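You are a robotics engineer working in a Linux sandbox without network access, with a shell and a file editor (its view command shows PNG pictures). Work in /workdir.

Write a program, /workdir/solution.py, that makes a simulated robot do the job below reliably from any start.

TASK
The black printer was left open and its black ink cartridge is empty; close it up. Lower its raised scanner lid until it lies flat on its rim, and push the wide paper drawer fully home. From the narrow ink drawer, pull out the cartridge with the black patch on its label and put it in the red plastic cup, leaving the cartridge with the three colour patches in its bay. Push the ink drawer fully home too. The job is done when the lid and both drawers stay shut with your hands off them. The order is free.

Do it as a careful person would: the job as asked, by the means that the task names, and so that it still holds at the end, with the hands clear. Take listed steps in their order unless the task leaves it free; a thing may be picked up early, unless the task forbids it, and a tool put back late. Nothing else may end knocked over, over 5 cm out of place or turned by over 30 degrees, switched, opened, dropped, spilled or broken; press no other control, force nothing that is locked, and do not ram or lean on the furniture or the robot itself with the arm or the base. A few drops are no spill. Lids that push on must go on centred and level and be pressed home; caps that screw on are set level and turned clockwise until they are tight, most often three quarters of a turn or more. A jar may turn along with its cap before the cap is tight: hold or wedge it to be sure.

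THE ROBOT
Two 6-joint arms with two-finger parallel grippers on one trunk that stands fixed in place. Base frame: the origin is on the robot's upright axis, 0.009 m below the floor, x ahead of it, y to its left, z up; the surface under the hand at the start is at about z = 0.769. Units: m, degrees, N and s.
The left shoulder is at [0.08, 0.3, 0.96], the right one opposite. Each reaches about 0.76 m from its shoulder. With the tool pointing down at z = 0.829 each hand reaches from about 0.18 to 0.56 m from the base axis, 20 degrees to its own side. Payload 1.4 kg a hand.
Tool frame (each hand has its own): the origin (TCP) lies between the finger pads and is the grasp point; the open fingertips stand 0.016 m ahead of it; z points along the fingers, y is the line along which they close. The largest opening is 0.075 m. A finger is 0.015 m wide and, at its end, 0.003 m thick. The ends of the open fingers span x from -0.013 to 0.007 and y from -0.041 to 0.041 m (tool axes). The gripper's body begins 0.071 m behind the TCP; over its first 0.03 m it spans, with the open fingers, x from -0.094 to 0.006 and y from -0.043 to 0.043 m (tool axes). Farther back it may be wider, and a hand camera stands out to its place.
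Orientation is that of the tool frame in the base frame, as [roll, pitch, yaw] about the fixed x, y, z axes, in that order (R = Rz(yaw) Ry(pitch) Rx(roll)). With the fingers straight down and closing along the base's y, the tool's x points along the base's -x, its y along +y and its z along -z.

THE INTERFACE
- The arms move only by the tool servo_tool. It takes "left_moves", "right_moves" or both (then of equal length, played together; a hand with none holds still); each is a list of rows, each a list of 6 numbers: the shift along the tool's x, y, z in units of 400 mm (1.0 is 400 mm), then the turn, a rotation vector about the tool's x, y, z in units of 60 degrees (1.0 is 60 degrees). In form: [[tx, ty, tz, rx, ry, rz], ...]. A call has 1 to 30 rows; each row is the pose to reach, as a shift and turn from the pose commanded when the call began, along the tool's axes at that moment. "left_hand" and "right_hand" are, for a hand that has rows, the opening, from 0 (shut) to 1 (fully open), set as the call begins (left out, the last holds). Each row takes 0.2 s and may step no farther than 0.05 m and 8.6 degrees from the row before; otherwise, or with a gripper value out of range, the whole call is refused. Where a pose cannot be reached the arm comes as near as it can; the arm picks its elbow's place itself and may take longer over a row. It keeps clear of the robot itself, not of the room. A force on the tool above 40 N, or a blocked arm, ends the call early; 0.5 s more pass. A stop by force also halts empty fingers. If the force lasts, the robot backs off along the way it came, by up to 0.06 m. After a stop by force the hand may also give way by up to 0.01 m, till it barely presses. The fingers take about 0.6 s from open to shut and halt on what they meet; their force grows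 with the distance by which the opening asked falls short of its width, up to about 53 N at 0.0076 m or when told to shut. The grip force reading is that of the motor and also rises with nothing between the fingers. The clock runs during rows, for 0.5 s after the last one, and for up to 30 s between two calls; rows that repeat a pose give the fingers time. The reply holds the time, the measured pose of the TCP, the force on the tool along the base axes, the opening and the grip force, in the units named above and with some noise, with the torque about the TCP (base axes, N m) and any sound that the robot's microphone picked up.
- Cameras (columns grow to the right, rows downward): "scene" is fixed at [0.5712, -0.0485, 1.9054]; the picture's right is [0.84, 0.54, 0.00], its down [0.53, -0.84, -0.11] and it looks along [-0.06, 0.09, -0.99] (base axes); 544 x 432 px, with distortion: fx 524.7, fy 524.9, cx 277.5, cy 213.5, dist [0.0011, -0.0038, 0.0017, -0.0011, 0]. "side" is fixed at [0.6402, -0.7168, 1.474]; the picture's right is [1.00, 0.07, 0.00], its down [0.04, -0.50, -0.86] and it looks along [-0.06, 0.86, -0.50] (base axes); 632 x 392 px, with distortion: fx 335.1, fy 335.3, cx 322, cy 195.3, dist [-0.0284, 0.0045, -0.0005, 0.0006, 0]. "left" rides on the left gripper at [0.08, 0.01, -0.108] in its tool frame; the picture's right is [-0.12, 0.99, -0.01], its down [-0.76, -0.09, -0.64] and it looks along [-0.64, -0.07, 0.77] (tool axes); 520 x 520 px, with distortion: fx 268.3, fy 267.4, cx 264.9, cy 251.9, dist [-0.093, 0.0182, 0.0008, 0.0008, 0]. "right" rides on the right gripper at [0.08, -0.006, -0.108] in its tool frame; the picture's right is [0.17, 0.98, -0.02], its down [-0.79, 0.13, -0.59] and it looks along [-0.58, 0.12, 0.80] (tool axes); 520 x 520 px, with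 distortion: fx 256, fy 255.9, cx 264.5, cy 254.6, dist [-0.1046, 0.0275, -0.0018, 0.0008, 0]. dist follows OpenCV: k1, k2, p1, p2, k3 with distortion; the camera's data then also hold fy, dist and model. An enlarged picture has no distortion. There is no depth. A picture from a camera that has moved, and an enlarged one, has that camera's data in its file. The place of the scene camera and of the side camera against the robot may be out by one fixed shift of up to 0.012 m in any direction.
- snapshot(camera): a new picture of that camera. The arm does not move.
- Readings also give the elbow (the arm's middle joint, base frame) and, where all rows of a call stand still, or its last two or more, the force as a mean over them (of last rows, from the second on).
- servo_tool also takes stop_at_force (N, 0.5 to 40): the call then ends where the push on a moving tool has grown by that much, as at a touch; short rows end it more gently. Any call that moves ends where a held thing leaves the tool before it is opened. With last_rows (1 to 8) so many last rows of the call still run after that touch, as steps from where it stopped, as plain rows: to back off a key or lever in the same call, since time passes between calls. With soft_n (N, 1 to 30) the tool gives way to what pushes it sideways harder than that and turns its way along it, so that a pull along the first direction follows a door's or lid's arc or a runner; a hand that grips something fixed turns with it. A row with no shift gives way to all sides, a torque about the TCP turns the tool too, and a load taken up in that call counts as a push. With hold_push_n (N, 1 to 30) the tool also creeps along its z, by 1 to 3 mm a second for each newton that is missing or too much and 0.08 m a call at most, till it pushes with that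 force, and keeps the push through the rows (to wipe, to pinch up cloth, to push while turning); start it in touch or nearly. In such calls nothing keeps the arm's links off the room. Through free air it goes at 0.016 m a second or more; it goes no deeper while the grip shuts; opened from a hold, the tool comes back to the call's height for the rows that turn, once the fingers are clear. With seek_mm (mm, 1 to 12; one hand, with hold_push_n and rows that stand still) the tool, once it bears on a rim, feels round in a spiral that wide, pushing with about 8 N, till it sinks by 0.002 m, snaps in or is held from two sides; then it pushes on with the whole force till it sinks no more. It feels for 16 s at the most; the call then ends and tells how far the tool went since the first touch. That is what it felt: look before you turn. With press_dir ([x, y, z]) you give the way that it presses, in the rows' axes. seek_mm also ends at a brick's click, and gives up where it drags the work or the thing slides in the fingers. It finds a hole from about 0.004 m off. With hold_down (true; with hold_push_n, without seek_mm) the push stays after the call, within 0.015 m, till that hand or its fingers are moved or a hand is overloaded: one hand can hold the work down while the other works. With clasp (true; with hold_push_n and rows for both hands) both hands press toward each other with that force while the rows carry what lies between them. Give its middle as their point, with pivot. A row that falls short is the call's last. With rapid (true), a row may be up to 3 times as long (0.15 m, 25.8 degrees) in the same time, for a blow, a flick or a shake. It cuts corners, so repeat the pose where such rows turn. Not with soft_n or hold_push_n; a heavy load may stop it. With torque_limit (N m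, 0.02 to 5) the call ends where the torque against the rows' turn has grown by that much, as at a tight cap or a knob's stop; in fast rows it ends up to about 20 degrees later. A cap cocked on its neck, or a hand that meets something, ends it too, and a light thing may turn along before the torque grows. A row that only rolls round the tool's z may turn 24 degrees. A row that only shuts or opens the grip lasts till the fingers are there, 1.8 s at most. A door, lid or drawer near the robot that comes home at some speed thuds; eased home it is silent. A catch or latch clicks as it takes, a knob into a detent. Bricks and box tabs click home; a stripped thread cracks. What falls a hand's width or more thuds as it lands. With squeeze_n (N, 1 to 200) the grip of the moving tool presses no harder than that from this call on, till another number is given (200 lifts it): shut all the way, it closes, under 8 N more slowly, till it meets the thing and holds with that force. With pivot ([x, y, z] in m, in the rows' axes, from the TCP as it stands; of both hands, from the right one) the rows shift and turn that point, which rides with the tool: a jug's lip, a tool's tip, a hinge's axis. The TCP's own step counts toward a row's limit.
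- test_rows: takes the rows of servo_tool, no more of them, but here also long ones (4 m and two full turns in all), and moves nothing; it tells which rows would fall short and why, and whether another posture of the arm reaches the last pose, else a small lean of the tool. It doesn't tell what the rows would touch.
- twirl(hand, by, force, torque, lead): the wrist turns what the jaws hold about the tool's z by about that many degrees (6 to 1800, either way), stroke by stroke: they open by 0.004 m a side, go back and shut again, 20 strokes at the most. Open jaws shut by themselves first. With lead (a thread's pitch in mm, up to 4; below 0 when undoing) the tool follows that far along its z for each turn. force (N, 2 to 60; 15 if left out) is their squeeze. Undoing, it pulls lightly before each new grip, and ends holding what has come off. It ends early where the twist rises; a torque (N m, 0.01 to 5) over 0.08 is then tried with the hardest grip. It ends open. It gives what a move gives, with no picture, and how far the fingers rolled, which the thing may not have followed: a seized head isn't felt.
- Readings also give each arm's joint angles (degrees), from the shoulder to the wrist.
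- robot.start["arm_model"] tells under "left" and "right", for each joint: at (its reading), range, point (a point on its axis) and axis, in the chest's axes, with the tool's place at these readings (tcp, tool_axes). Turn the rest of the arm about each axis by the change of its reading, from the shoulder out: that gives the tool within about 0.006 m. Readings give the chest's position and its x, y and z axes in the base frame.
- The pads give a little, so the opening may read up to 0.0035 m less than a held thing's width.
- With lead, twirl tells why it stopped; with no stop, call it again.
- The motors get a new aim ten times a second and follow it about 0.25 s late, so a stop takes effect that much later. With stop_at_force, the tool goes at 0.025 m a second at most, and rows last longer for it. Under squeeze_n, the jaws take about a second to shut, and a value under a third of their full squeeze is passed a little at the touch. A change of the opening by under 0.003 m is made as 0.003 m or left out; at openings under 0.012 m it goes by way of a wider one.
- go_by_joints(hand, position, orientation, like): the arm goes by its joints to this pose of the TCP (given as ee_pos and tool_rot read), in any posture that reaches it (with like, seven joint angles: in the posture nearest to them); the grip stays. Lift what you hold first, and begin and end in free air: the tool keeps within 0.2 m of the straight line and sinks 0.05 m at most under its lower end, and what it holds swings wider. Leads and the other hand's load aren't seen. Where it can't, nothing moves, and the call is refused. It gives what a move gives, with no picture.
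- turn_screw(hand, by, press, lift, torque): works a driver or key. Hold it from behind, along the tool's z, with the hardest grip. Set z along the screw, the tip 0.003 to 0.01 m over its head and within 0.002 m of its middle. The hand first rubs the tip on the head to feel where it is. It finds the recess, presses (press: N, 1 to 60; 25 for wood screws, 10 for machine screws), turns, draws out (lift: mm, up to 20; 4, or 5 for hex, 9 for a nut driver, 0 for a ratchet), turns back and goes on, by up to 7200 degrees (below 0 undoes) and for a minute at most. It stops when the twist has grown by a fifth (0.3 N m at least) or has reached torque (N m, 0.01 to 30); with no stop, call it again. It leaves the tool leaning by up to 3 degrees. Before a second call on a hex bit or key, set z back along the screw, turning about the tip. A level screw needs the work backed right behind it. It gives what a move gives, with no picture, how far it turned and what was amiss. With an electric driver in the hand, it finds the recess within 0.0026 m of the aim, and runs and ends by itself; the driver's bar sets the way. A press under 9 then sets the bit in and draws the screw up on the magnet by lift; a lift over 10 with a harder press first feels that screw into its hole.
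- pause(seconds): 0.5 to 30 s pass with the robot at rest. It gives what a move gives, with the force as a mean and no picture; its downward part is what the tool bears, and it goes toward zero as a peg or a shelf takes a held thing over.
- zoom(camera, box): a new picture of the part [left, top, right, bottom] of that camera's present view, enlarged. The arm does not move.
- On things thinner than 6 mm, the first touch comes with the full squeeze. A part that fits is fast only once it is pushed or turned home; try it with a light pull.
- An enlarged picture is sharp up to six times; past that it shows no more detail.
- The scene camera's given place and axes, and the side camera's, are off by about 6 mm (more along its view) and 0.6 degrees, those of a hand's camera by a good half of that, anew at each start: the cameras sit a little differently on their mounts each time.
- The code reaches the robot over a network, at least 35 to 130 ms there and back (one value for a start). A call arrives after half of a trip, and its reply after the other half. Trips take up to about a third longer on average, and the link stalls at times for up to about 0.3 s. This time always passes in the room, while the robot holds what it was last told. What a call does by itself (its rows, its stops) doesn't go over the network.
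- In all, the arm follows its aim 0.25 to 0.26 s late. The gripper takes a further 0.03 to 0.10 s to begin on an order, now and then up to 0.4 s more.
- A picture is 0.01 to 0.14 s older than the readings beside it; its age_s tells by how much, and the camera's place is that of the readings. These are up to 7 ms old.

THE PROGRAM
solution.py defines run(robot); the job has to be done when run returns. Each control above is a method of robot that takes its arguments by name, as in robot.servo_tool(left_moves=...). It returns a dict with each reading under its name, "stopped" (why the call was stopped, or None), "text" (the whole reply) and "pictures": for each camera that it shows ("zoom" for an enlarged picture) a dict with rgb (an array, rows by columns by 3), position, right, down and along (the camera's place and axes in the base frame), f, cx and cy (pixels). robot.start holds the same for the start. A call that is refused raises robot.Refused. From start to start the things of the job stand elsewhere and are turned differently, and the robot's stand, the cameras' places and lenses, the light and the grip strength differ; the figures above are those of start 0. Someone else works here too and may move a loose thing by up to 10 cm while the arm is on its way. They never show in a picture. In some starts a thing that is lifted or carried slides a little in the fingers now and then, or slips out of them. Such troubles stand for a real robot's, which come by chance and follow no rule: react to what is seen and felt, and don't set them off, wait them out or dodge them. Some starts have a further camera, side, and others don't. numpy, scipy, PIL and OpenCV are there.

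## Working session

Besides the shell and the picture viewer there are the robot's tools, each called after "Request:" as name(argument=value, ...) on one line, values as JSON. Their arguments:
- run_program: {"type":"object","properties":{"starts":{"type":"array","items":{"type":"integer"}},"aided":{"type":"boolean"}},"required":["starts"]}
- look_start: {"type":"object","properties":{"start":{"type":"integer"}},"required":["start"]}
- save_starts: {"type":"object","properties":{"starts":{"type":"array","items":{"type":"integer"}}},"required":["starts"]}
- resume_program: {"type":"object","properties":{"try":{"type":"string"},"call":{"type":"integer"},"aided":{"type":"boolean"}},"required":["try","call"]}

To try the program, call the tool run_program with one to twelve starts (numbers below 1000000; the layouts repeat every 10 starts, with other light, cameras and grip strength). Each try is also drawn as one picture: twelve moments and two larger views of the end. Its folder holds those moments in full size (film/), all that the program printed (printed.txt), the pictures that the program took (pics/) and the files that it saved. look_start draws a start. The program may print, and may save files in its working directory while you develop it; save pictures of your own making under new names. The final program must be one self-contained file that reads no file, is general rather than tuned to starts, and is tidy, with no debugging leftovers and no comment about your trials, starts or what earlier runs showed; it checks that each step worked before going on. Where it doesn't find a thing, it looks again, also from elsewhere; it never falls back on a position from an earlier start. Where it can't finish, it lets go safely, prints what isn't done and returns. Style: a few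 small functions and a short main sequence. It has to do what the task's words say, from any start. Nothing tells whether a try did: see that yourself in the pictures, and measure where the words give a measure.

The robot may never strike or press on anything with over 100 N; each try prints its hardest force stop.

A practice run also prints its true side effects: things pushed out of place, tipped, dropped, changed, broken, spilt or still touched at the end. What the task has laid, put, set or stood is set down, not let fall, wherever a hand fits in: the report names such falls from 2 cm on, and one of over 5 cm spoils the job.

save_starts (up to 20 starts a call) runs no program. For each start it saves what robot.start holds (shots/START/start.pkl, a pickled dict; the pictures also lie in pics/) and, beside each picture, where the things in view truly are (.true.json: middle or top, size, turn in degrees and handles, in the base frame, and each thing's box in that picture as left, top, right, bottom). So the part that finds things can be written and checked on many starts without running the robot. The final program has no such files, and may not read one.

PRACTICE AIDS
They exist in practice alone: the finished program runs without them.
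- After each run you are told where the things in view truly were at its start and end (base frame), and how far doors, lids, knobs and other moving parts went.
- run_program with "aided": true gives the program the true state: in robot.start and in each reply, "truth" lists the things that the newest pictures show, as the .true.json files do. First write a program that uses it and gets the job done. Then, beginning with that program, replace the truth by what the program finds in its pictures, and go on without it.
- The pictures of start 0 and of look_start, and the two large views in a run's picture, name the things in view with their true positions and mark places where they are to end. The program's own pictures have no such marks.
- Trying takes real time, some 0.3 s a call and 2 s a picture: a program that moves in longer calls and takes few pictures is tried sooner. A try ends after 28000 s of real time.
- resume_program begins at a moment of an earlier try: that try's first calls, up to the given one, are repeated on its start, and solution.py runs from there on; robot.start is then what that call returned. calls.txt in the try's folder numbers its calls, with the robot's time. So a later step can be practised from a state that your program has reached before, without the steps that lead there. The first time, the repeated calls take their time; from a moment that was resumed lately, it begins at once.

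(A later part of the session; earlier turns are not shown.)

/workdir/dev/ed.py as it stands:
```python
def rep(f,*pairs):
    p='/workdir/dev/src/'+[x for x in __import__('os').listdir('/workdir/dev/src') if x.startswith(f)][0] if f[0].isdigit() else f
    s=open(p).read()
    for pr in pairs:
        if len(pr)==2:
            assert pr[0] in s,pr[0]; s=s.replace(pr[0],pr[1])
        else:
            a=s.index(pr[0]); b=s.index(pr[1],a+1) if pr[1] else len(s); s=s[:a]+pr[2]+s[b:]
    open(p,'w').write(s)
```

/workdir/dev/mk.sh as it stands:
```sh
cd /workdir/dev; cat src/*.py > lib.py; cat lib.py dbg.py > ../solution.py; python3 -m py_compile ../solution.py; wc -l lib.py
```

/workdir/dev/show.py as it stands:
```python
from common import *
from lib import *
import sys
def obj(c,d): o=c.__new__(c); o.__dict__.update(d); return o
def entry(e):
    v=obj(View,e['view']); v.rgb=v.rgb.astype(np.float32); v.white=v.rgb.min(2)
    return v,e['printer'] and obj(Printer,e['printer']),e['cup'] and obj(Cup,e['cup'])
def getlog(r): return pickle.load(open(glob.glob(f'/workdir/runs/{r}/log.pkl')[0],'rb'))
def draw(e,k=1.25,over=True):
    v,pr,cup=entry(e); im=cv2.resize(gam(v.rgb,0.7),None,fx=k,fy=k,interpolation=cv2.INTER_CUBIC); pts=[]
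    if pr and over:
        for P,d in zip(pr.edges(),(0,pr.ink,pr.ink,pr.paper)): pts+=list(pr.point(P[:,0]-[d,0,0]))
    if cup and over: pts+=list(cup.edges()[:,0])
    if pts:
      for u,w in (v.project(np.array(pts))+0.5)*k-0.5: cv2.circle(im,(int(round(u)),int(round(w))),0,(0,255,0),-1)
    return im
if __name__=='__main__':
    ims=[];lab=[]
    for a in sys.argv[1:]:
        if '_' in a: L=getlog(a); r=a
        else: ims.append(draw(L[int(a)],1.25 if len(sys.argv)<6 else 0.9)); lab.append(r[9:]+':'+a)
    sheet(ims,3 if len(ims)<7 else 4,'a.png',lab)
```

```bash
cd /workdir/dev && cat src/40_kin.py src/50_arm.py
```

```text
# ---------------------------------------------------------------- the arms' geometry

ARM_BASES = {"left": np.array([0.06, 0.3, 0.96]), "right": np.array([0.06, -0.3, 0.96])}
SHOULDER_OUT, UPPER_ARM, FOREARM, WRIST = 0.02, 0.264, 0.2523, 0.074
FOREARM_BEND = np.radians(13.77)
WRIST_TO_TCP = np.array([0.0441, 0.0, 0.1666])
JOINT_LOW = np.array([-140, -88, 20, -88, -88, -118])
JOINT_HIGH = np.array([140, 118, 172, 88, 88, 118])
JOINT_STIFFNESS = np.array([80, 80, 80, 12, 10, 10])  # N m / rad
JOINT_DRAG = np.array([0.2, 0.7, 0.5, 0.45, 0.3, 0.3])  # by which a moving joint trails its aim
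ERROR_SPREAD = np.array([1, 1, 1, 2.5, 2.5, 2.5, 0.01, 0.01, 0.014])  # of the joints' readings and the base's place
HAND_CAMERA, CLEAR_SIGHT = np.array([0.082, 0.0, -0.107]), np.array([-0.33, 0.0, 0.944])
TIP = np.array([0.0, 0.0, 0.016])
FULL_OPENING = 0.075
# Boxes as seen from an arm's base, with y outward.
TRUNK = ((-0.125, -0.727, -0.13), (0.123, 0.127, -0.062))
PARKED_ARM = ((-0.21, -0.67, 0.0), (0.21, -0.53, 0.42))


def tool_axes(yaw, tilt, roll=0):
    """Fingers down, then leaning by tilt so that they point toward yaw, and rolled about themselves."""
    angles = np.stack(np.broadcast_arrays(yaw, 180 - np.asarray(tilt), roll), -1)
    return Rotation.from_euler("ZYZ", angles.reshape(-1, 3), degrees=True).as_matrix().reshape(*angles.shape, 3)


def skeleton(base, joints):
    """Shoulder, elbow, both wrist joints and the tool's axes for joint angles of shape (..., 6)."""
    q = np.moveaxis(np.radians(joints), -1, 0)[..., None]
    out = np.cos(q[0]) * (1, 0, 0) + np.sin(q[0]) * (0, 1, 0)

    def lean(angle):
        return out * np.sin(angle) + UP * np.cos(angle)

    pitch = q[1] + q[2] + q[3]
    links = [base + SHOULDER_OUT * out, UPPER_ARM * lean(q[1]),
             FOREARM * lean(q[1] + q[2] - FOREARM_BEND), WRIST * lean(pitch)]
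    z = lean(pitch) * np.cos(q[4]) + np.cross(UP, out) * np.sin(q[4])
    x = lean(pitch + np.pi / 2)
    x = x * np.cos(q[5]) + np.cross(z, x) * np.sin(q[5])
    return (*np.cumsum(links, axis=0), np.stack([x, np.cross(z, x), z], -1))


def forward(base, joints):
    *_, wrist, axes = skeleton(base, joints)
    return wrist + axes @ WRIST_TO_TCP, axes


def inverse(base, place, axes):
    """Joint angles for tool poses; where these are too far, the elbow's angle is out of its range."""
    wrist = place - axes @ WRIST_TO_TCP - base
    out = unit(wrist * (1, 1, 0))
    x, y, z = np.moveaxis(axes, -1, 0)
    dip = np.arctan2(-z[..., 2], np.sum(z * out, -1))
    back = out * np.sin(dip)[..., None] + UP * np.cos(dip)[..., None]
    r = np.sum(wrist * out, -1) - SHOULDER_OUT - WRIST * np.cos(dip)
    h = wrist[..., 2] + WRIST * np.sin(dip)
    span = np.clip(np.hypot(r, h), 0.02, UPPER_ARM + FOREARM - 1e-6)
    lift = np.arctan2(r, h) - np.arccos((UPPER_ARM ** 2 + span ** 2 - FOREARM ** 2) / (2 * UPPER_ARM * span))
    bend = np.arccos((span ** 2 - UPPER_ARM ** 2 - FOREARM ** 2) / (2 * UPPER_ARM * FOREARM)) + FOREARM_BEND
    bend = bend - 5 * abs(np.hypot(r, h) - span)
    return np.degrees(np.stack([np.arctan2(out[..., 1], out[..., 0]), lift, bend, dip + np.pi / 2 - lift - bend,
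                                np.arcsin(np.clip(np.cross(out, z)[..., 2], -1, 1)),
                                np.arctan2(np.sum(y * back, -1), -np.sum(x * back, -1))], -1))


def fingertip(base, joints):
    place, axes = forward(base, joints)
    return place + axes @ TIP


def reach_for(base, tip, axes):
    return inverse(base, tip - axes @ TIP, axes)


def give(base, joints, force):
    """By how many degrees the joints give when the fingertip pushes with a force."""
    tips = fingertip(base, joints[..., None, :] + np.vstack([np.zeros(6), np.degrees(1e-4) * np.eye(6)]))
    return np.degrees((tips[..., 1:, :] - tips[..., :1, :]) @ force / 1e-4 / JOINT_STIFFNESS)


def joint_room(joints):
    """Degrees left until a joint is at its end or the wrist over the base; negative for a pose out of reach."""
    wrist_out = skeleton(np.zeros(3), joints * (0, 1, 1, 1, 1, 1))[3][..., 0]
    return np.minimum(np.minimum(joints - JOINT_LOW, JOINT_HIGH - joints).min(axis=-1), 600 * (wrist_out - 0.05))


def hand_balls(opening, tips=False, load=False):
    """Balls (x, y, z, radius) in the tool frame that cover the hand, and if asked its tips and a held cartridge."""
    balls = [(0.088, y, -0.116, 0.02) for y in (-0.01, 0.01)] + [(x, 0, -0.122, 0.012) for x in (0.01, 0.035, 0.06)]
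    balls += [(-0.044, 0, z, 0.032) for z in (-0.11, -0.14, -0.167)]
    balls += [(x, y, -0.088, 0.012) for x, y in grid((-0.083, -0.044, -0.005), (-0.034, 0, 0.034))]
    sections = [(-0.006, -0.022), (-0.014, -0.03), (-0.029, -0.043), (-0.044, -0.06), (-0.056, -0.08), (-0.066, -0.096)]
    for z, back in sections + tips * [(0.016, -0.003), (0.005, -0.013)]:
        outside = opening / 2 + np.interp(z, (-0.05, -0.012, 0.016), (0.024, 0.008, 0.003))
        balls += [(x, y, z, 0) for x, y in grid((back, back / 2, 0.007), (-outside, 0, outside))]
    return np.array(balls + load * [(x, 0, z, 0.016) for x, z in ((0.017, 0.03), (0, 0.052), (-0.018, 0.037))])


def outside(*beyond):
    """Signed distance from a body, given how far a point lies beyond each of its bounds."""
    return np.linalg.norm(np.maximum(beyond, 0), axis=0) + np.minimum(np.max(beyond, axis=0), 0)


def box_distance(points, box):
    return outside(*np.moveaxis(np.maximum(np.array(box[0]) - points, points - np.array(box[1])), -1, 0))


def post_distance(points, top, radius):
    return outside(np.linalg.norm((points - top)[..., :2], axis=-1) - radius, points[..., 2] - top[2])


def lid_distance(local, angle):
    """Distance from the lid together with the space under it."""
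    u, v, z = np.moveaxis((local - HINGE) @ turn([0, angle, 0]), -1, 0)
    return outside(z - LID_TOP, np.hypot(u, z) - LID_LENGTH, abs(v) - LID_HALF_WIDTH)


def clearance(printer, cup, base, joints, balls):
    """How far the hand and forearm stay from the desk, printer, cup and robot in each posture."""
    _, elbow, knuckle, wrist, axes = skeleton(base, joints)
    hand = wrist[..., None, :] + (balls[:, :3] + WRIST_TO_TCP) @ np.swapaxes(axes, -1, -2)
    back = unit(np.cross(wrist - knuckle, np.cross(UP, wrist - base)))
    arm = [elbow + t * (knuckle - elbow) for t in (0.4, 0.6, 0.8, 1)] + [wrist + 0.055 * back]
    points = np.concatenate([hand, np.stack(arm, -2)], -2)
    radii = np.r_[balls[:, 3], np.full(len(arm), 0.038)]
    local = printer.local(points)
    boxes = [((0, -0.197, 0), (0.35, 0.197, 0.13)),
             ((PANEL_U, -0.124, 0.087), (0, 0.124, 0.1)),
             ((-0.03, -0.124, 0.087), (0, 0.124, 0.115)),
             ((-0.014 - printer.ink, -0.189, 0), (0, -0.125, 0.044)),
             ((-0.002 - printer.ink, -0.189, 0), (0.003 - printer.ink, -0.125, 0.073)),
             printer.label(BAYS_V[1 - printer.black_bay]) + ((-0.026, 0, -0.046), (0.026, 0, 0)),
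             ((-0.011 - printer.paper, -0.12, 0), (0, 0.12, 0.026)),
             ((-0.026 - printer.paper, -0.072, 0), (0, 0.072, 0.026))]
    own = (points - base) * (1, np.sign(base[1]), 1)
    distances = [box_distance(local, box) for box in boxes]
    distances += [lid_distance(local, printer.lid), local[..., 2], box_distance(local, CROWDED_DESK) + (radii == 0),
                  box_distance(own, TRUNK), box_distance(own, PARKED_ARM), post_distance(own, 0.05 * UP, 0.07)]
    if cup is not None:
        distances.append(post_distance(points, cup.rim, cup.radius + 0.005))
    return (np.min(distances, axis=0) - radii).min(axis=-1)


def strain(printer, cup, base, joints, balls):
    """How cramped each posture is: near 0 with room to spare, over 1 where it will not do."""
    tight = -clearance(printer, cup, base, joints, balls) / 0.01, (2 - joint_room(joints)) / 8
    return sum(np.exp(np.minimum(t, 0)) + 3 * np.maximum(t, 0) for t in tight)


def plan(cost, low, high):
    """The least cost and its parameters between low and high, by a narrowing random search."""
    low, high = np.array(low, float), np.array(high, float)
    random = np.random.default_rng(0)
    tries = random.uniform(low, high, (120 * len(low), len(low)))
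    for spread in (0.2, 0.15, 0.1, 0.07, 0.05, 0.03, 0.015, 0):
        costs = cost(tries)
        best = tries[np.argsort(costs)[:10]]
        noise = random.normal(0, spread, (4 * len(low), *best.shape)) * (high - low)
        tries = np.vstack([best, *np.clip(best + noise, low, high)])
    return costs.min(), best[0]


# ---------------------------------------------------------------- moving

PARK = np.array([0.0, -42.0, 106.0, 70.0, 0.0, 0.0])
LOOKOUT = np.array([0.0, -30.0, 120.0, 35.0, 0.0, 0.0])


def in_steps(base, waypoints, speed):
    """Postures after the first waypoint, one for each row of a move at a speed in m/s."""
    path = []
    for start, end in zip(waypoints, waypoints[1:]):
        place, axes = forward(base, np.linspace(start, end, 21))
        shift = np.linalg.norm(np.diff(place, axis=0), axis=1).max()
        angle = np.linalg.norm(turn_vector(axes[1:] @ np.swapaxes(axes[:-1], 1, 2)), axis=1).max()
        path += list(np.linspace(start, end, int(20 * max(shift / 0.2, angle / 36) / speed) + 2)[1:])
    return path


class Arm:
    """One arm, steered in true joint angles through servo_tool."""

    def __init__(self, robot, side, pair):
        self.robot, self.side, self.pair = robot, side, pair
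        self.base = ARM_BASES[side]  # in the frame in which the fixed camera places things
        self.offsets = np.zeros(6)  # true joint angles less those read
        self.mount = np.zeros(3)  # the camera's true place less the given one
        self.sightings = []
        self.clicked = self.gripping = False
        self.hold = None  # how it carries the cartridge
        self.restart(robot.start)
        view, (place, axes) = View(robot.start["pictures"][side]), self.pose()
        self.camera_place, self.camera_axes = (view.place - place) @ axes, axes.T @ view.axes

    def read(self, reply):
        axes = Rotation.from_euler("xyz", reply[self.side + "_tool_rot"], degrees=True).as_matrix()
        self.reading = inverse(ARM_BASES[self.side], np.array(reply[self.side + "_ee_pos"]), axes)
        self.opening = reply[self.side + "_grip_width"]
        self.clicked |= "click" in reply["text"]

    def restart(self, reply):
        """Go on from where the arm stands, as the robot does with both arms after a stop."""
        self.read(reply)
        self.goal, self.aim = self.joints(), self.reading
        self.lead, self.give = np.zeros((2, 6))  # aimed beyond the goal, for friction and for a push

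    def joints(self):
        return self.reading + self.offsets

    def pose(self):
        return forward(self.base, self.joints())

    def tip(self):
        return fingertip(self.base, self.joints())

    def parked(self):
        return abs(self.goal - PARK).max() < 8

    def lag(self):
        """From the fingertip's goal to where it is."""
        return self.tip() - fingertip(self.base, self.goal)

    def move(self, waypoints=(), speed=0.18, rest=1, opening=None, push=(0, 0, 0)):
        """Go through postures, ending with a push of the fingertip, then stand still for some rows."""
        goals = in_steps(self.base, [self.goal, *waypoints], speed) or [self.goal]
        aims = []
        for goal, extra in zip(goals, np.linspace(self.give, give(self.base, goals[-1], push), len(goals) + 1)[1:]):
            self.lead = np.clip(self.lead + 15 * (goal - self.goal), -JOINT_DRAG, JOINT_DRAG)
            self.goal, self.give = goal, extra
            aims.append(goal - self.offsets + self.lead + extra)
        self.send(aims, rest, opening)

    def send(self, aims, rest=1, opening=None):
        aims = np.array(in_steps(self.base, [self.aim, *aims], 0.22) + rest * aims[-1:])
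        grip = {}
        if opening is not None:
            grip, self.gripping = {self.side + "_hand": min(opening / FULL_OPENING, 1)}, opening == 0
        for part in np.split(aims, range(30, len(aims), 30)):
            (from_place, from_axes), (place, axes) = forward(self.base, self.aim), forward(self.base, part)
            rows = np.c_[(place - from_place) @ from_axes / 0.4, turn_vector(from_axes.T @ axes) / 60]
            try:
                reply = self.robot.servo_tool(**{self.side + "_moves": rows.tolist()}, **grip)
            except self.robot.Refused as refusal:
                raise Trouble(f"a move was refused: {refusal}") from refusal
            self.read(reply)
            self.aim = part[-1]
            stopped = reply["stopped"] or "out of reach" in reply["text"]
            for arm in self.pair if stopped else ():
                arm.restart(reply)
            if self.hold and not self.hold.fits(self.opening):
                self.hold = None
                raise Trouble("the cartridge has slipped out of the fingers")
            if stopped:
                raise Trouble(reply["stopped"] or "a pose is out of reach")

    def settle(self, tolerance, tries=5):
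        """Correct the aim until the fingertip is at its goal."""
        for _ in range(tries):
            if np.linalg.norm(self.lag()) < tolerance:
                return
            miss = self.goal - self.joints()
            pull = np.clip(self.lead + miss, -2.5, 2.5)
            self.lead = np.where(abs(miss) < 0.07, self.lead, np.where(pull * miss > 0, pull, miss - 0.5 * pull))
            self.send([self.goal - self.offsets + self.lead])

    def slide(self, tip, axes, speed=0.06, **options):
        """Move the fingertip in a straight line."""
        start = fingertip(self.base, self.goal)
        tips = np.linspace(start, tip, int(np.linalg.norm(tip - start) / 0.02) + 2)[1:]
        self.move(reach_for(self.base, tips, axes), speed, **options)

    def view(self):
        """A picture from this hand, set where its camera is known to be."""
        view = take_picture(self.robot, self.side)
        read_axes = view.axes @ self.camera_axes.T
        self.reading = inverse(ARM_BASES[self.side], view.place - read_axes @ self.camera_place, read_axes)
        place, axes = self.pose()
        view.place, view.axes = place + axes @ (self.camera_place + self.mount), axes @ self.camera_axes
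        return view

    def learn(self, place, axes):
        """Fit the joints' offsets and the base to a sighting of the hand's pose and, loosely, to earlier ones."""
        self.sightings.append((self.reading, place, axes))
        readings, places, turns = map(np.array, zip(*self.sightings))
        slack = np.r_[np.full(len(places) - 1, 0.003), 0.0002][:, None]

        def misses(y):
            offsets, shift = np.split(y * ERROR_SPREAD, [6])
            place, axes = forward(ARM_BASES[self.side] + shift, readings + offsets)
            twists = turn_vector(axes @ np.swapaxes(turns, 1, 2))
            return np.r_[((place - places) / slack).ravel(), twists.ravel() / 0.6, y]

        offsets, shift = np.split(least_squares(misses, np.zeros(9)).x * ERROR_SPREAD, [6])
        self.goal, self.offsets, self.base = self.goal + offsets - self.offsets, offsets, ARM_BASES[self.side] + shift


class Room:
    """What is known about the robot and the things on the desk."""

    def __init__(self, robot):
        self.robot = robot
        self.arms = []
        self.arms += [Arm(robot, side, self.arms) for side in ARM_BASES]
        self.cameras = [name for name in ("scene", "side") if name in robot.start["pictures"]]
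        self.printer = self.cup = None
        self.before = {}  # the fixed cameras' views before anything is touched

    def able_arms(self):
        """The arms whose errors are known."""
        return [arm for arm in self.arms if arm.sightings]

    def carrier(self):
        return next((arm for arm in self.arms if arm.hold), None)

    def view(self, camera, box=None):
        return take_picture(self.robot, camera, box)

    def strain(self, arm, joints, balls):
        return strain(self.printer, self.cup, arm.base, joints, balls)


def route(room, arm, start, goal):
    """Cost and postures of a way between two postures, with a detour where the straight one comes near to something."""
    balls = hand_balls(arm.opening, tips=True, load=bool(arm.hold))
    ends = np.array([start, goal])
    free_at_ends = clearance(room.printer, room.cup, arm.base, ends, balls)[:, None, None]

    def cost(detours):
        via = ends.mean(axis=0) + detours
        path = np.concatenate([np.linspace(end, via, 13)[1:] for end in ends])
        away = np.linalg.norm(fingertip(arm.base, path) - fingertip(arm.base, ends)[:, None, None], axis=-1)
        wanted = np.minimum((free_at_ends - 0.003 + 0.15 * away).min(axis=0), 0.028)
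        lack = np.maximum(wanted - clearance(room.printer, room.cup, arm.base, path, balls), 0).max(axis=0)
        cramp = np.maximum(min(5, *joint_room(ends)) - joint_room(path).min(axis=0), 0)
        return lack / 0.01 + cramp + np.linalg.norm(detours, axis=-1) / 300

    if cost(np.zeros((1, 6)))[0] < 0.1:
        return 0, [goal]
    least, detour = plan(cost, np.full(6, -45), np.full(6, 45))
    return least, [ends.mean(axis=0) + detour, goal]


def travel(room, arm, goal, **options):
    """Move an arm to a posture through free air, by way of its park if need be, after parking the other one."""
    if goal is not PARK:
        park(room, but=arm)
    legs = [route(room, arm, arm.goal, goal)]
    if legs[0][0] > 0.8 and goal is not PARK:
        legs = [route(room, arm, arm.goal, PARK), route(room, arm, PARK, goal)]
    if max(cost for cost, _ in legs) > 1.5:
        raise Trouble(f"the {arm.side} arm has no free way")
    arm.move([posture for _, postures in legs for posture in postures], **options)


def park(room, but=None):
    for arm in room.arms:
        if arm is not but and not arm.parked():
            travel(room, arm, PARK)


def back_off(room):
    """Let go of what is not lifted, draw the hands back along their fingers and park them."""
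    for arm in room.arms:
        if not arm.parked():
            with contextlib.suppress(Trouble):
                arm.move([arm.joints()], opening=arm.opening + 0.008 if arm.gripping and not arm.hold else None, rest=3)
                axes = arm.pose()[1]
                arm.slide(arm.tip() + 0.06 * (UP if arm.hold else -axes[:, 2]), axes)
    if room.printer:
        with contextlib.suppress(Trouble):
            park(room)
```

```bash
cd /workdir/dev && cat src/70_push.py src/80_cartridge.py src/90_run.py
```

```text
# ---------------------------------------------------------------- shutting the lid and drawers

LEAD_IN = 0.032
MOST_PUSH = 30


def push_posture(printer, base, part, x, gap):
    """The posture that pushes a part at a gap; x holds v, the tool's angles at home and their change till open."""
    angles = x[..., 1:4] + np.clip(gap / max(printer.gap(part) + LEAD_IN, 0.08), 0, 1) * x[..., 4:7]
    axes = tool_axes(heading(printer.axes[:, 0]) + angles[..., 0], angles[..., 1], angles[..., 2])
    return reach_for(base, printer.push_spot(part, x[..., 0], gap)[0], axes)


def plan_push(room, arm, part, strip):
    """Cost and parameters of the easiest way for an arm to shut a part with its closed fingers."""
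    printer, full = room.printer, room.printer.gap(part)
    way = printer.push_spot(part, 0, 0)[1]
    ahead = 0.02 if part == "lid" else 0.005  # the pushed part itself may come this much nearer

    def cost(x):
        strains = []
        for gap in (full + LEAD_IN, full, full / 2, 0):
            joints = push_posture(printer, arm.base, part, x, gap)
            state = printer.with_gap(part, np.clip(gap - ahead, -0.005, full))
            strains.append(strain(state, room.cup, arm.base, joints, hand_balls(0)))
        pressing = give(arm.base, joints, 20 * way)
        return (np.max(strains, axis=0) + np.maximum(3 - joint_room(joints + pressing), 0) / 20
                + np.sum((pressing / 70) ** 2, axis=1) + np.sum((x[:, 4:] / 130) ** 2, axis=1) + (x[:, 3] / 600) ** 2)

    return plan(cost, (strip[0], -60, 10, -140, -30, -35, -35), (strip[1], 60, 75, 140, 30, 35, 35))


def press_home(printer, arm, part, x):
    """Follow a part with the fingertip, pushing as hard as it resists, until it clicks.

    Gives the gap left and the last force.
    """
    gaps = np.arange(-0.04, printer.gap(part) + 0.08, 0.01)
    spots, ways = map(np.array, zip(*(printer.push_spot(part, x[0], gap) for gap in gaps)))
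    asked, force = printer.gap(part) + LEAD_IN, 0.0
    for _ in range(80):
        gap = np.interp(0, np.sum((arm.tip() - spots) * ways, axis=1), gaps)
        arm.clicked &= gap < 0.02
        if arm.clicked or force == MOST_PUSH or gap < -0.015:
            break
        if part != "lid" and arm.lag()[2] > 0.009 and force < 5:
            raise Trouble("the fingertip has got over its front")
        way = printer.push_spot(part, 0, gap)[1]
        softness = (fingertip(arm.base, arm.joints() + give(arm.base, arm.joints(), way)) - arm.tip()) @ way
        force = np.clip(force + np.clip(0.8 * (gap - asked) / softness, -10, 2.5), 0, MOST_PUSH)
        near_an_end = gap < 0.035 or -0.01 < gap - printer.gap(part) < 0.028
        asked = gap - (0.007 if near_an_end else 0.018)
        arm.move([push_posture(printer, arm.base, part, x, asked)], 0.02 if near_an_end else 0.05, push=force * way)
    return gap, force


def shut(room, part):
    """Push "ink", "paper" or "lid" home and back off."""
    if part == "ink" and bay_is_filled(room):
        raise Trouble("the black cartridge is still in its bay")
    if part == "lid":
        room.printer.lid = find_lid(room)
    room.cup = cup_in(room.view("scene"), room.printer.origin[2]) or room.cup
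    options = [(*plan_push(room, arm, part, strip), arm) for arm in room.able_arms() for strip in PUSH_STRIPS_V[part]]
    cost, x, arm = min(options, key=lambda option: option[0])
    if cost > 1.6:
        raise Trouble("no arm reaches it")
    printer = room.printer
    start = push_posture(printer, arm.base, part, x, printer.gap(part) + LEAD_IN)
    travel(room, arm, start, speed=0.12, opening=0)
    arm.settle(0.002)
    gap, force = press_home(printer, arm, part, x)
    home = arm.clicked or (-0.006 < gap < 0.003 and force > 15)
    if home or gap > 0:
        room.printer = printer.with_gap(part, 0 if home else gap)
    arm.move([push_posture(printer, arm.base, part, x, gap + back) for back in (0, 0.035)], 0.06)
    if not home:
        raise Trouble("it did not click home")


# ---------------------------------------------------------------- taking the cartridge

GRASP_OPENING = 0.029
GRASP_DEPTH = 0.0105


class Hold:
    """How a hand takes the cartridge: the tool's tilt, and the fingertip ahead of its middle and under its top.

    size is the cartridge's along the hand's heading, between the fingers and upward.
    """

    def __init__(self, tilt, ahead=0.0, depth=GRASP_DEPTH, size=CARTRIDGE):
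        self.tilt, self.ahead, self.size = tilt, ahead, size
        self.middle = (-ahead, 0, depth - size[2] / 2) @ tool_axes(0, tilt)  # from the fingertip, in tool axes
        self.swing = 90 * (size[2] == min(size))  # that turns a narrow side of it down

    def fits(self, opening):
        return abs(opening + 0.001 - self.size[1]) < 0.003

    def pose(self, underside, yaw, tilt):
        """Fingertip and tool axes that put the cartridge over a point, with its lowest edge at that height."""
        swing, axes = np.radians(tilt - self.tilt), tool_axes(yaw, tilt)
        drop = (abs(np.sin(swing)) * self.size[0] + abs(np.cos(swing)) * self.size[2]) / 2
        return underside + np.multiply.outer(drop, UP) - axes @ self.middle, axes


def over_bay(printer, hold, height, back=0.0, aside=0.0):
    underside = printer.point(printer.label() + printer.lift + (-back, aside, height - CARTRIDGE[2]))
    return hold.pose(underside, heading(printer.axes[:, 0]), hold.tilt)


def plan_pull(room, arm):
    """Cost and hold of the easiest way for an arm to pull the cartridge, as near its middle as may be."""
    holds = [Hold(*x) for x in grid(range(40, 59), np.arange(-0.014, 0.005, 0.002))]
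    postures = [[reach_for(arm.base, *over_bay(room.printer, hold, height, aside=0.002)) for hold in holds]
                for height in (0, 0.06)]
    low, high = room.strain(arm, np.array(postures), hand_balls(GRASP_OPENING))
    unusual = [((hold.tilt - 48) / 12) ** 2 + 80 * abs(hold.ahead - 0.004) for hold in holds]
    costs = low + high + 5 * np.maximum(low - 0.6, 0) + unusual
    return costs.min(), holds[costs.argmin()]


def plan_release(room, arm, hold, spot, cup=None):
    """Cost, heading and tilt of the easiest way for an arm to lower the cartridge to a spot, narrow side down."""
    def cost(x):
        postures = np.array([reach_for(arm.base, *hold.pose(spot + h * UP, *x.T)) for h in (0.08, 0)])
        strains = strain(room.printer, cup, arm.base, postures, hand_balls(hold.size[1]))
        return strains.max(axis=0) + (postures[1, :, 4] / 150) ** 2 + abs(abs(x[:, 1] - hold.tilt) - hold.swing) / 25

    least, angles = plan(cost, (-150, -45), (150, 65))
    return least, *angles


def grip(arm, hold):
    arm.move(opening=0, rest=4)
    if not hold.fits(arm.opening):
        raise Trouble("the cartridge is not between the fingers")


def sight_cartridge(room, arm):
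    sight_printer(room, arm)
    if not room.printer.seated:
        lift = lift_in_bay(arm.view(), room.printer)
        if lift is None:
            raise Trouble("the hand does not see the cartridge")
        room.printer.lift = lift


def straddle(room, arm, hold):
    """Bring the open fingers down on both sides of the black cartridge in its bay."""
    printer = room.printer
    outward = np.sign(BAYS_V[printer.black_bay] - INK_V)
    back = max(printer.label()[0] + hold.ahead - PANEL_U + 0.014, 0.004)
    travel(room, arm, reach_for(arm.base, *over_bay(printer, hold, 0.09, back + 0.02)), opening=GRASP_OPENING, rest=3)
    sight_cartridge(room, arm)
    arm.slide(*over_bay(printer, hold, 0.035 + 0.002 * (hold.tilt - 40), back, 0.001 * outward), rest=2)
    sight_cartridge(room, arm)
    # The inner finger enters midway between the cartridges, and moves over as its thicker part follows.
    for height, aside, tolerance in np.array([(28, 1, 3), (18, 1, 1.5), (9, 1.5, 2.5), (0, 2.8, 2.5)]) / 1000:
        arm.slide(*over_bay(printer, hold, height, back * height / 0.028, aside * outward), 0.03)
        arm.settle(tolerance)
        if arm.lag()[2] > 0.006:
            raise Trouble("the fingers do not get down beside the cartridge")


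def pull_cartridge(room):
    """Grip the black cartridge across its width and draw it up out of its bay."""
    printer = room.printer
    options = [(*plan_pull(room, arm), arm) for arm in room.able_arms()]
    _, hold, arm = min(options, key=lambda o: o[0] + plan_release(room, o[2], o[1], room.cup.seat)[0])
    straddle(room, arm, hold)
    grip(arm, hold)
    printer.seated, low = False, arm.tip()[2]
    for height in np.arange(0.012, 0.13, 0.01):
        arm.slide(*over_bay(printer, hold, height), 0.03)
        if arm.tip()[2] > low + 0.042:
            break
    else:
        raise Trouble("the cartridge does not come out")
    arm.hold = hold
    arm.slide(*over_bay(printer, hold, 0.075, 0.003, -0.002), 0.04)


def pick_up(room, spot, yaw, size):
    """Lift the cartridge from where it lies on the desk."""
    options = []
    for arm, quarter, tilt in itertools.product(room.able_arms(), range(4), range(-36, 46, 9)):
        ahead = np.sign(10 - tilt) * 0.012 * (size[2] == min(size))  # toward the end that will be swung up
        hold = Hold(tilt, ahead, 0.015, size[[1, 0, 2]] if quarter % 2 else size)
        opening = min(hold.size[1] + 0.024, FULL_OPENING)
        poses = [hold.pose(spot + height * UP, yaw + 90 * quarter, tilt) for height in (0.09, 0.04, 0.02, 0)]
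        postures = np.array([reach_for(arm.base, *pose) for pose in poses])
        cost = room.strain(arm, postures, hand_balls(opening, tips=True)).max()
        if cost < 1.5:
            cost += 200 * hold.size[1] + plan_release(room, arm, hold, room.cup.seat)[0]
            options.append((cost, arm, hold, opening, postures))
    if not options:
        raise Trouble("no hand gets at the fallen cartridge")
    _, arm, hold, opening, postures = min(options, key=lambda option: option[0])
    travel(room, arm, postures[0], opening=opening)
    arm.move(postures[1:], 0.03, rest=2)
    arm.move([arm.joints()])
    grip(arm, hold)
    arm.move(postures[::-1], 0.05)
    if np.linalg.norm(arm.lag()) > 0.025:
        raise Trouble("the cartridge does not come up")
    arm.hold = hold


# ---------------------------------------------------------------- putting it in the cup

def sight_cup(room, arm):
    """Find the cup under the hand, and how the cartridge has slid in the fingers. Tells whether the cup has stayed."""
    view, hold, expected = arm.view(), arm.hold, room.cup
    room.cup = cup_in(view, room.printer.origin[2], expected.size) or find_cup(room)
    tool = arm.pose()[1]
    axes = tool @ tool_axes(0, hold.tilt).T
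    hold.middle += shift_against_cup(view, arm.tip() + tool @ hold.middle, axes, hold.size) @ tool
    return np.linalg.norm(room.cup.rim - expected.rim) < 0.025


def hover_over_cup(room, arm):
    """Carry the cartridge over the cup, wherever that stands by now. Gives the hand's heading and tilt."""
    for _ in range(5):
        cost, *angles = plan_release(room, arm, arm.hold, room.cup.seat)
        if cost > 2.5:
            raise Trouble("the cup is out of reach")
        travel(room, arm, reach_for(arm.base, *arm.hold.pose(room.cup.rim + 0.04 * UP, *angles)), speed=0.1, rest=3)
        if sight_cup(room, arm):
            return angles
    raise Trouble("the cup does not stay in one place")


def lower_and_let_go(arm, spot, angles):
    """Lower the cartridge to a spot, or until it rests on something, open the fingers and rise."""
    hold = arm.hold
    for height in (0.036, 0.027, 0.017, 0.008, 0):
        arm.slide(*hold.pose(spot + height * UP, *angles), 0.03)
        if arm.lag()[2] > 0.005:
            break
    arm.hold, width = None, arm.opening
    arm.move([arm.joints()], opening=width + 0.009, rest=3)
    if arm.opening < width + 0.006:  # the fingers are wedged in the cup and would lift it
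        arm.move(opening=width + 0.002, rest=3)
    arm.slide(*hold.pose(spot + 0.06 * UP, *angles), rest=2)


def put_in_cup(room, arm):
    angles = hover_over_cup(room, arm)
    for height in (0.054, 0.045, 0.039):
        arm.slide(*arm.hold.pose(room.cup.seat - arm.lag() * (1, 1, 0) + height * UP, *angles), 0.04, rest=2)
        if not sight_cup(room, arm):
            raise Trouble("the cup has been moved")
    lower_and_let_go(arm, room.cup.seat - arm.lag() * (1, 1, 0), angles)


def move_cartridge(room):
    """Get the black cartridge into the cup, from its bay or from wherever it has come to be."""
    if room.carrier():
        room.cup = find_cup(room)
    elif room.printer.seated or bay_is_filled(room):
        pull_cartridge(room)
    elif cup_is_filled(room):
        return
    else:
        pick_up(room, *find_fallen(room))
    put_in_cup(room, room.carrier())
    if not cup_is_filled(room):
        raise Trouble("the cartridge is not in the cup")


def set_down(room):
    """Stand a cartridge that is still held on the desk beside the ink drawer."""
    arm = room.carrier()
    spots = room.printer.point(grid((-0.08, -0.13), (-0.26, -0.31, -0.36), (0,)))
    options = [(*plan_release(room, arm, arm.hold, spot, room.cup), spot)
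               for spot in spots if np.linalg.norm(spot - room.cup.foot) > 0.055]
    _, *angles, spot = min(options, key=lambda option: option[0])
    travel(room, arm, reach_for(arm.base, *arm.hold.pose(spot + 0.09 * UP, *angles)), speed=0.1)
    lower_and_let_go(arm, spot, angles)


# ---------------------------------------------------------------- the job

def attempt(room, step, *details, tries=3):
    """Do a step; after trouble, back off and try again. Tells whether it worked."""
    for _ in range(tries):
        try:
            step(room, *details)
            return True
        except Trouble as trouble:
            print(step.__name__.replace("_", " "), *details, "-", trouble)
            back_off(room)
    return False


def run(robot):
    room = Room(robot)
    ready = attempt(room, take_stock)
    in_cup = ready and attempt(room, move_cartridge, tries=5)
    hands_free = ready and (not room.carrier() or attempt(room, set_down))
    done = {"black cartridge in the cup": in_cup,
            "ink drawer shut": in_cup and attempt(room, shut, "ink"),
            "paper drawer shut": hands_free and attempt(room, shut, "paper"),
            "lid shut": hands_free and attempt(room, shut, "lid"),
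            "hands clear": not ready or attempt(room, park)}
    missing = [name for name, worked in done.items() if not worked]
    print("Not done: " + ", ".join(missing) if missing else "The printer is closed up and the cartridge is in the cup.")
```

```bash
cd /workdir/dev && cat dbg.py summ.py; ls
```

```text
import pickle as _pk, contextlib as _cl, sys as _sys, time as _time, traceback as _tb
np.set_printoptions(precision=4,suppress=True,linewidth=200)
LOG=[]; _S={'T':{},'room':None,'n':0}
def truth_printer(T):
    l=T['printer scanner lid']; h=np.array(T['printer paper drawer']['handles'][0]); o=np.array(l['pivot'])
    Q=turn(UP*heading(o-h)); pr=Printer(o-Q@HINGE,Q,T['printer ink drawer']['now'],T['printer paper drawer']['now']); pr.lid=l['now']
    return pr
def _f(v,k=1,d=1): return '['+' '.join('%.*f'%(d,x*k) for x in np.ravel(v))+']'
def _log(*a): print(*a,file=_S['out'],flush=True)
class _Spy:
    def __init__(s,r): s.r=r; s.start=r.start; s.Refused=r.Refused; s.note(r.start)
    def note(s,rep):
        for t in rep.get('truth') or []: _S['T'][t['name']]=t
        if 'left_ft_force' in rep: _S['rep']=rep
        for l in rep['text'].split('\n'):
            if 'heard' in l: _log('   ',l)
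        if rep.get('stopped') or 'out of reach' in rep['text']: _log('   STOP',rep.get('stopped'),[l for l in rep['text'].split('\n') if not l.startswith(('left_','right_','chest','clock'))])
    def __getattr__(s,n):
        def f(**k):
            rep=getattr(s.r,n)(**k); _S['n']+=1; s.note(rep); return rep
        return f
def _wrap(owner,name,after):
    g=getattr(owner,name) if owner else globals()[name]
    def f(*a,**k):
        who=_sys._getframe(1).f_code.co_name
        if who in('slide','travel','from_above'): who=_sys._getframe(2).f_code.co_name+'/'+who
        r=g(*a,**k); after(who,r,*a,**k); return r
    setattr(owner,name,f) if owner else globals().__setitem__(name,f)
def _mv(who,r,arm,*a,**k):
    pr=_S['room'].printer; T=_S['T']; s='%d %s %s'%(_S['n'],arm.side[0],who)
    if pr: s+=' tip%s err%s'%(_f(pr.local(arm.tip()),1e3),_f((arm.tip()-fingertip(arm.base,arm.goal))@pr.axes,1e3))
    s+=' dq%s op%.1f'%(_f(arm.aim-arm.reading-arm.give,1,2),arm.opening*1e3)
    if 'push' in k: s+=' F%.1f'%np.linalg.norm(k['push'])
    if pr: s+=' ft'+_f(np.array(_S['rep'][arm.side+'_ft_force'])@pr.axes,1,0)
    if T:
        tp=_S.setdefault('tp',truth_printer(T)); c=T['black ink cartridge']
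        t=' | i%.1f p%.1f l%.1f c%s t%s cup%s pr%s'%(T['printer ink drawer']['now']*1e3,T['printer paper drawer']['now']*1e3,T['printer scanner lid']['now'],_f(tp.local(np.array(c['centre'])),1e3,0),c.get('tilt'),_f(tp.local(np.array(T['plastic cup']['centre'])),1e3,0),_f(truth_printer(T).origin-tp.origin,1e3,0))
        if t!=_S.get('t'): s+=t
        _S['t']=t
    _log(s)
def _vw(who,v,o,*a,**k):
    v2=copy.copy(v); v2.white=None; v2.rgb=v.rgb.round().astype(np.uint8); room=_S['room']
    LOG.append(dict(who=who,view=v2.__dict__,n=_S['n'],printer=room.printer and copy.deepcopy(room.printer.__dict__),cup=room.cup and dict(room.cup.__dict__),T=copy.deepcopy(_S['T']),pose=o.pose() if isinstance(o,Arm) else None,opening=getattr(o,'opening',None),cam=getattr(o,'side',None) or a[0]))
    _log('  view',len(LOG)-1,who,LOG[-1]['cam'])
_wrap(Arm,'move',_mv); _wrap(Arm,'view',_vw); _wrap(Room,'view',_vw)
_learn=Arm.learn
def _l(arm,place,axes,*a,**k):
    p,R=arm.pose(); r=_learn(arm,place,axes,*a,**k); Q=_S['room'].printer.axes
    _log('  learn surprise',_f((place-p)@Q,1e3),_f(turn_vector(axes@R.T)@Q),'offs',_f(arm.offsets),'shift',_f(arm.base-ARM_BASES[arm.side],1e3,0)); return r
Arm.learn=_l
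_wrap(None,'fit_front',lambda w,r,*a,**k:_log('  fit',_f(r[2:4],1e3),_f(r[4],1,2)))
_wrap(None,'camera_shift',lambda w,r,*a,**k:_log('  mount',r is not None and _f(r,1e3)))
_wrap(None,'lid_angle',lambda w,r,*a,**k:_log('  lid',r))
_wrap(None,'cup_in',lambda w,r,*a,**k:_log('  cup',r and (_f(_S['room'].printer.local(r.foot),1e3),round(r.size,3))))
_wrap(None,'plan',lambda w,r,*a,**k:_log('  plan',w,'%.2f'%r[0],_f(r[1],1,2)))
_wrap(Room,'__init__',lambda w,r,room,*a:_S.__setitem__('room',room))
_run=run
def run(robot):
    _S['out']=open('out.txt','w'); t=_time.process_time()
    try: _run(_Spy(robot))
    except Exception: _log(_tb.format_exc()); print('CRASH',_tb.format_exc()[-300:])
    _log('cpu',_time.process_time()-t); _pk.dump(LOG,open('log.pkl','wb'))
_wrap(None,'shift_against_cup',lambda w,r,v,m,ax,s:_log('  slid',_f(r@ax,1e3)))
_wrap(None,'lift_in_bay',lambda w,r,*a:_log('  lift',w,r is not None and _f(r,1e3)))
import sys,glob,re
for d in sorted(glob.glob(f'/workdir/runs/{sys.argv[1]}_*'),key=lambda d:int(d.split('start')[1])):
    L=open(d+'/out.txt').read().split('\n'); print('==',d.split('/')[-1],open(d+'/printed.txt').read().strip()[-200:] if glob.glob(d+'/printed.txt') else '')
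    c=None; last=None; o=[]; cups=[]; F=[]
    for i,l in enumerate(L):
        m=re.search(r' c\[([^]]*)\] t(\d+) cup\[([^]]*)\]',l)
        if m:
            c=[float(x) for x in m[1].split()]+[float(m[2])]; k=[int(x) for x in m[3].split()]
            if not cups or max(abs(a-b) for a,b in zip(k,cups[-1][1]))>2: cups.append((l.split()[0],k))
        t=re.search(r'tip\[([^]]*)\] err\[([^]]*)\].* op([-\d.]+)',l)
        if t and c and re.search('pull|put|pick|hover|lower',l) and float(t[3])<26:
            tip=[float(x) for x in t[1].split()]; r=[round(c[j]-tip[j]) for j in range(3)]+[round(c[3]),round(float(t[3]))]
            if not last or max(abs(a-b) for a,b in zip(r,last))>4: o.append(f"{l.split()[0]}{l.split()[1]} {l.split()[2][:4]} z{c[2]:.0f}{r}"); last=r
        if 'heard' in l:
            n=L[i+1]; f=re.search(r' F([\d.]+)',n); t=re.search(r'tip\[([^]]*)\]',n); F.append(l.split(':')[1]+(' F'+f[1] if f else '')+(' [%d %d %d]'%tuple(round(float(x)) for x in t[1].split()) if t else ''))
        if 'STOP' in l or 'cup None' in l or 'mount False' in l or 'Error' in l: print('  ',l[:150])
    if o: print('  ',' '.join(o).replace(', ',' '),'| cup',' '.join(f'{n}{k}' for n,k in cups).replace(',',''))
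    print('  ',*F)
beliefs.py
cen.py
common.py
dbg.py
drops.py
e.py
ed.py
f.sh
g.sh
lib.py
lib0.py
lib2.py
meas.py
mk.sh
put.sh
show.py
sl.sh
slips.py
src
src_v13
src_v19
src_v21
src_v24
src_v27
summ.py
t1.py
t10.py
t11.py
t12.py
t13.py
t13b.py
t14.py
t2.py
t20.py
t21.py
t22.py
t23.py
t24.py
t25.py
t26.py
t27.py
t28.py
t29.py
t3.py
t30.py
t31.py
t32.py
t33.py
t34.py
t35.py
t36.py
t37.py
t38.py
t39.py
t4.py
t5.py
t6.py
t7.py
t8.py
t9.py
uerr.py
vis0.py
```

```bash
cd /workdir/dev && python3 -c "
from ed import rep
rep('60',('(-0.04, 0, 0.26)','(0.03, 0, 0.27)'))" && sh mk.sh && cat t26.py && cat t39.py
```

```text
1347 lib.py
from show import *
ims=[];lab=[]
for r in sys.argv[2:]:
  for d in sorted(glob.glob(f'/workdir/runs/{r}')):
    for e in getlog(d.split('/')[-1]):
        if sys.argv[1] in e['who']:
            ims.append(draw(e,380/max(e['view']['rgb'].shape),False)); lab.append(d[-7:])
sheet(ims[:12],4,'a.png',lab)
from t32 import *
for s in (5,8,3,9,0):
    room=mkroom(s); room.printer.lid=70; room.printer.ink=room.printer.paper=0
    arm=room.arms[0 if s in (5,8) else 1]; arm.base=arm.base+(0.02,0.01,0)
    for t in [(-0.04,0,0.26),(0.03,0,0.27),(0.06,0,0.28)]:
        o=[]
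        for a in grid((0,25,-25),(100,),(0,)):
            c,q=plan_look(room,arm,room.printer.point(t),a); p,A=forward(arm.base,q)
            o.append('%.2f cam%s tip%s'%(c,(room.printer.local(p+A@HAND_CAMERA)*1e3).round(),(room.printer.local(p+A@TIP)*1e3).round()[0]))
        print(s,t,*o)
```

Request:
run_program(starts=[65], aided=true)

```text
start 65: the program ran to its end; ended at 212 s after 124 calls; force stops 0; side effects: none; picture: runs/032_start65/film.png
truly, at the start (base frame, m): printer scanner lid middle [0.397, 0.694, 0.999], turned to 35.5 degrees (shut 0.0, open 70.0); printer paper drawer middle [0.313, 0.594, 0.778], slid to 0.08 (shut 0.0, open 0.29); black ink cartridge middle [0.352, 0.421, 0.811], turned 140.0 degrees; plastic cup middle [0.371, 0.232, 0.803], turned -121.0 degrees; printer ink drawer middle [0.367, 0.415, 0.8], slid to 0.1 (shut 0.0, open 0.1); colour ink cartridge middle [0.376, 0.401, 0.811], turned -40.0 degrees; printer head clean key middle [0.282, 0.514, 0.875], slid to -0.0 (shut 0.0, open 0.003); printer test page key middle [0.261, 0.532, 0.875], slid to -0.0 (shut 0.0, open 0.003); printer scan key middle [0.239, 0.55, 0.875], slid to -0.0 (shut 0.0, open 0.003); printer photo key middle [0.218, 0.568, 0.875], slid to -0.0 (shut 0.0, open 0.003); stack of copy paper middle [0.319, 0.6, 0.782], turned -40.0 degrees; printer copy key middle [0.197, 0.586, 0.875], slid to -0.0 (shut 0.0, open 0.003); printer output tray middle [0.354, 0.642, 0.803], slid to 0.0 (shut 0.0, open 0.15); desk pencil drawer middle [0.656, 0.119, 0.698], slid to 0.0 (shut 0.0, open 0.28); printer power key middle [0.175, 0.604, 0.875], slid to -0.0 (shut 0.0, open 0.003); printer middle [0.369, 0.66, 0.832], turned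 -40.0 degrees
truly, at the end (base frame, m): printer scanner lid middle [0.377, 0.67, 0.905], turned to -0.0 degrees (shut 0.0, open 70.0); printer paper drawer middle [0.365, 0.655, 0.778], slid to 0.0 (shut 0.0, open 0.29); black ink cartridge middle [0.368, 0.229, 0.821], turned 139.0 degrees; plastic cup middle [0.368, 0.229, 0.803], turned -122.0 degrees; printer ink drawer middle [0.431, 0.491, 0.8], slid to 0.0 (shut 0.0, open 0.1); printer head clean key middle [0.282, 0.514, 0.875], slid to -0.0 (shut 0.0, open 0.003); printer test page key middle [0.261, 0.532, 0.875], slid to -0.0 (shut 0.0, open 0.003); printer scan key middle [0.239, 0.55, 0.875], slid to -0.0 (shut 0.0, open 0.003); printer photo key middle [0.218, 0.568, 0.875], slid to -0.0 (shut 0.0, open 0.003); printer copy key middle [0.197, 0.586, 0.875], slid to -0.0 (shut 0.0, open 0.003); printer power key middle [0.175, 0.604, 0.875], slid to -0.0 (shut 0.0, open 0.003); colour ink cartridge middle [0.44, 0.478, 0.811], turned -40.0 degrees
truly, parts that move: printer scanner lid turns from 0 (shut) to 70 (open) degrees: 35.5 at the start, -0 to 35.5 on the way, -0 at the end; printer paper drawer slides from 0 (shut) to 290 (open) mm: 80 at the start, -0 to 80 on the way, 0 at the end; printer ink drawer slides from 0 (shut) to 100 (open) mm: 100 at the start, -0 to 100 on the way, 0 at the end; printer head clean key slides from 0 (shut) to 3 (open) mm: -0 at the start, -0 to -0 on the way, -0 at the end; printer test page key slides from 0 (shut) to 3 (open) mm: -0 at the start, -0 to -0 on the way, -0 at the end; printer scan key slides from 0 (shut) to 3 (open) mm: -0 at the start, -0 to -0 on the way, -0 at the end; printer photo key slides from 0 (shut) to 3 (open) mm: -0 at the start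, -0 to -0 on the way, -0 at the end; printer copy key slides from 0 (shut) to 3 (open) mm: -0 at the start, -0 to -0 on the way, -0 at the end
The printer is closed up and the cartridge is in the cup.
```

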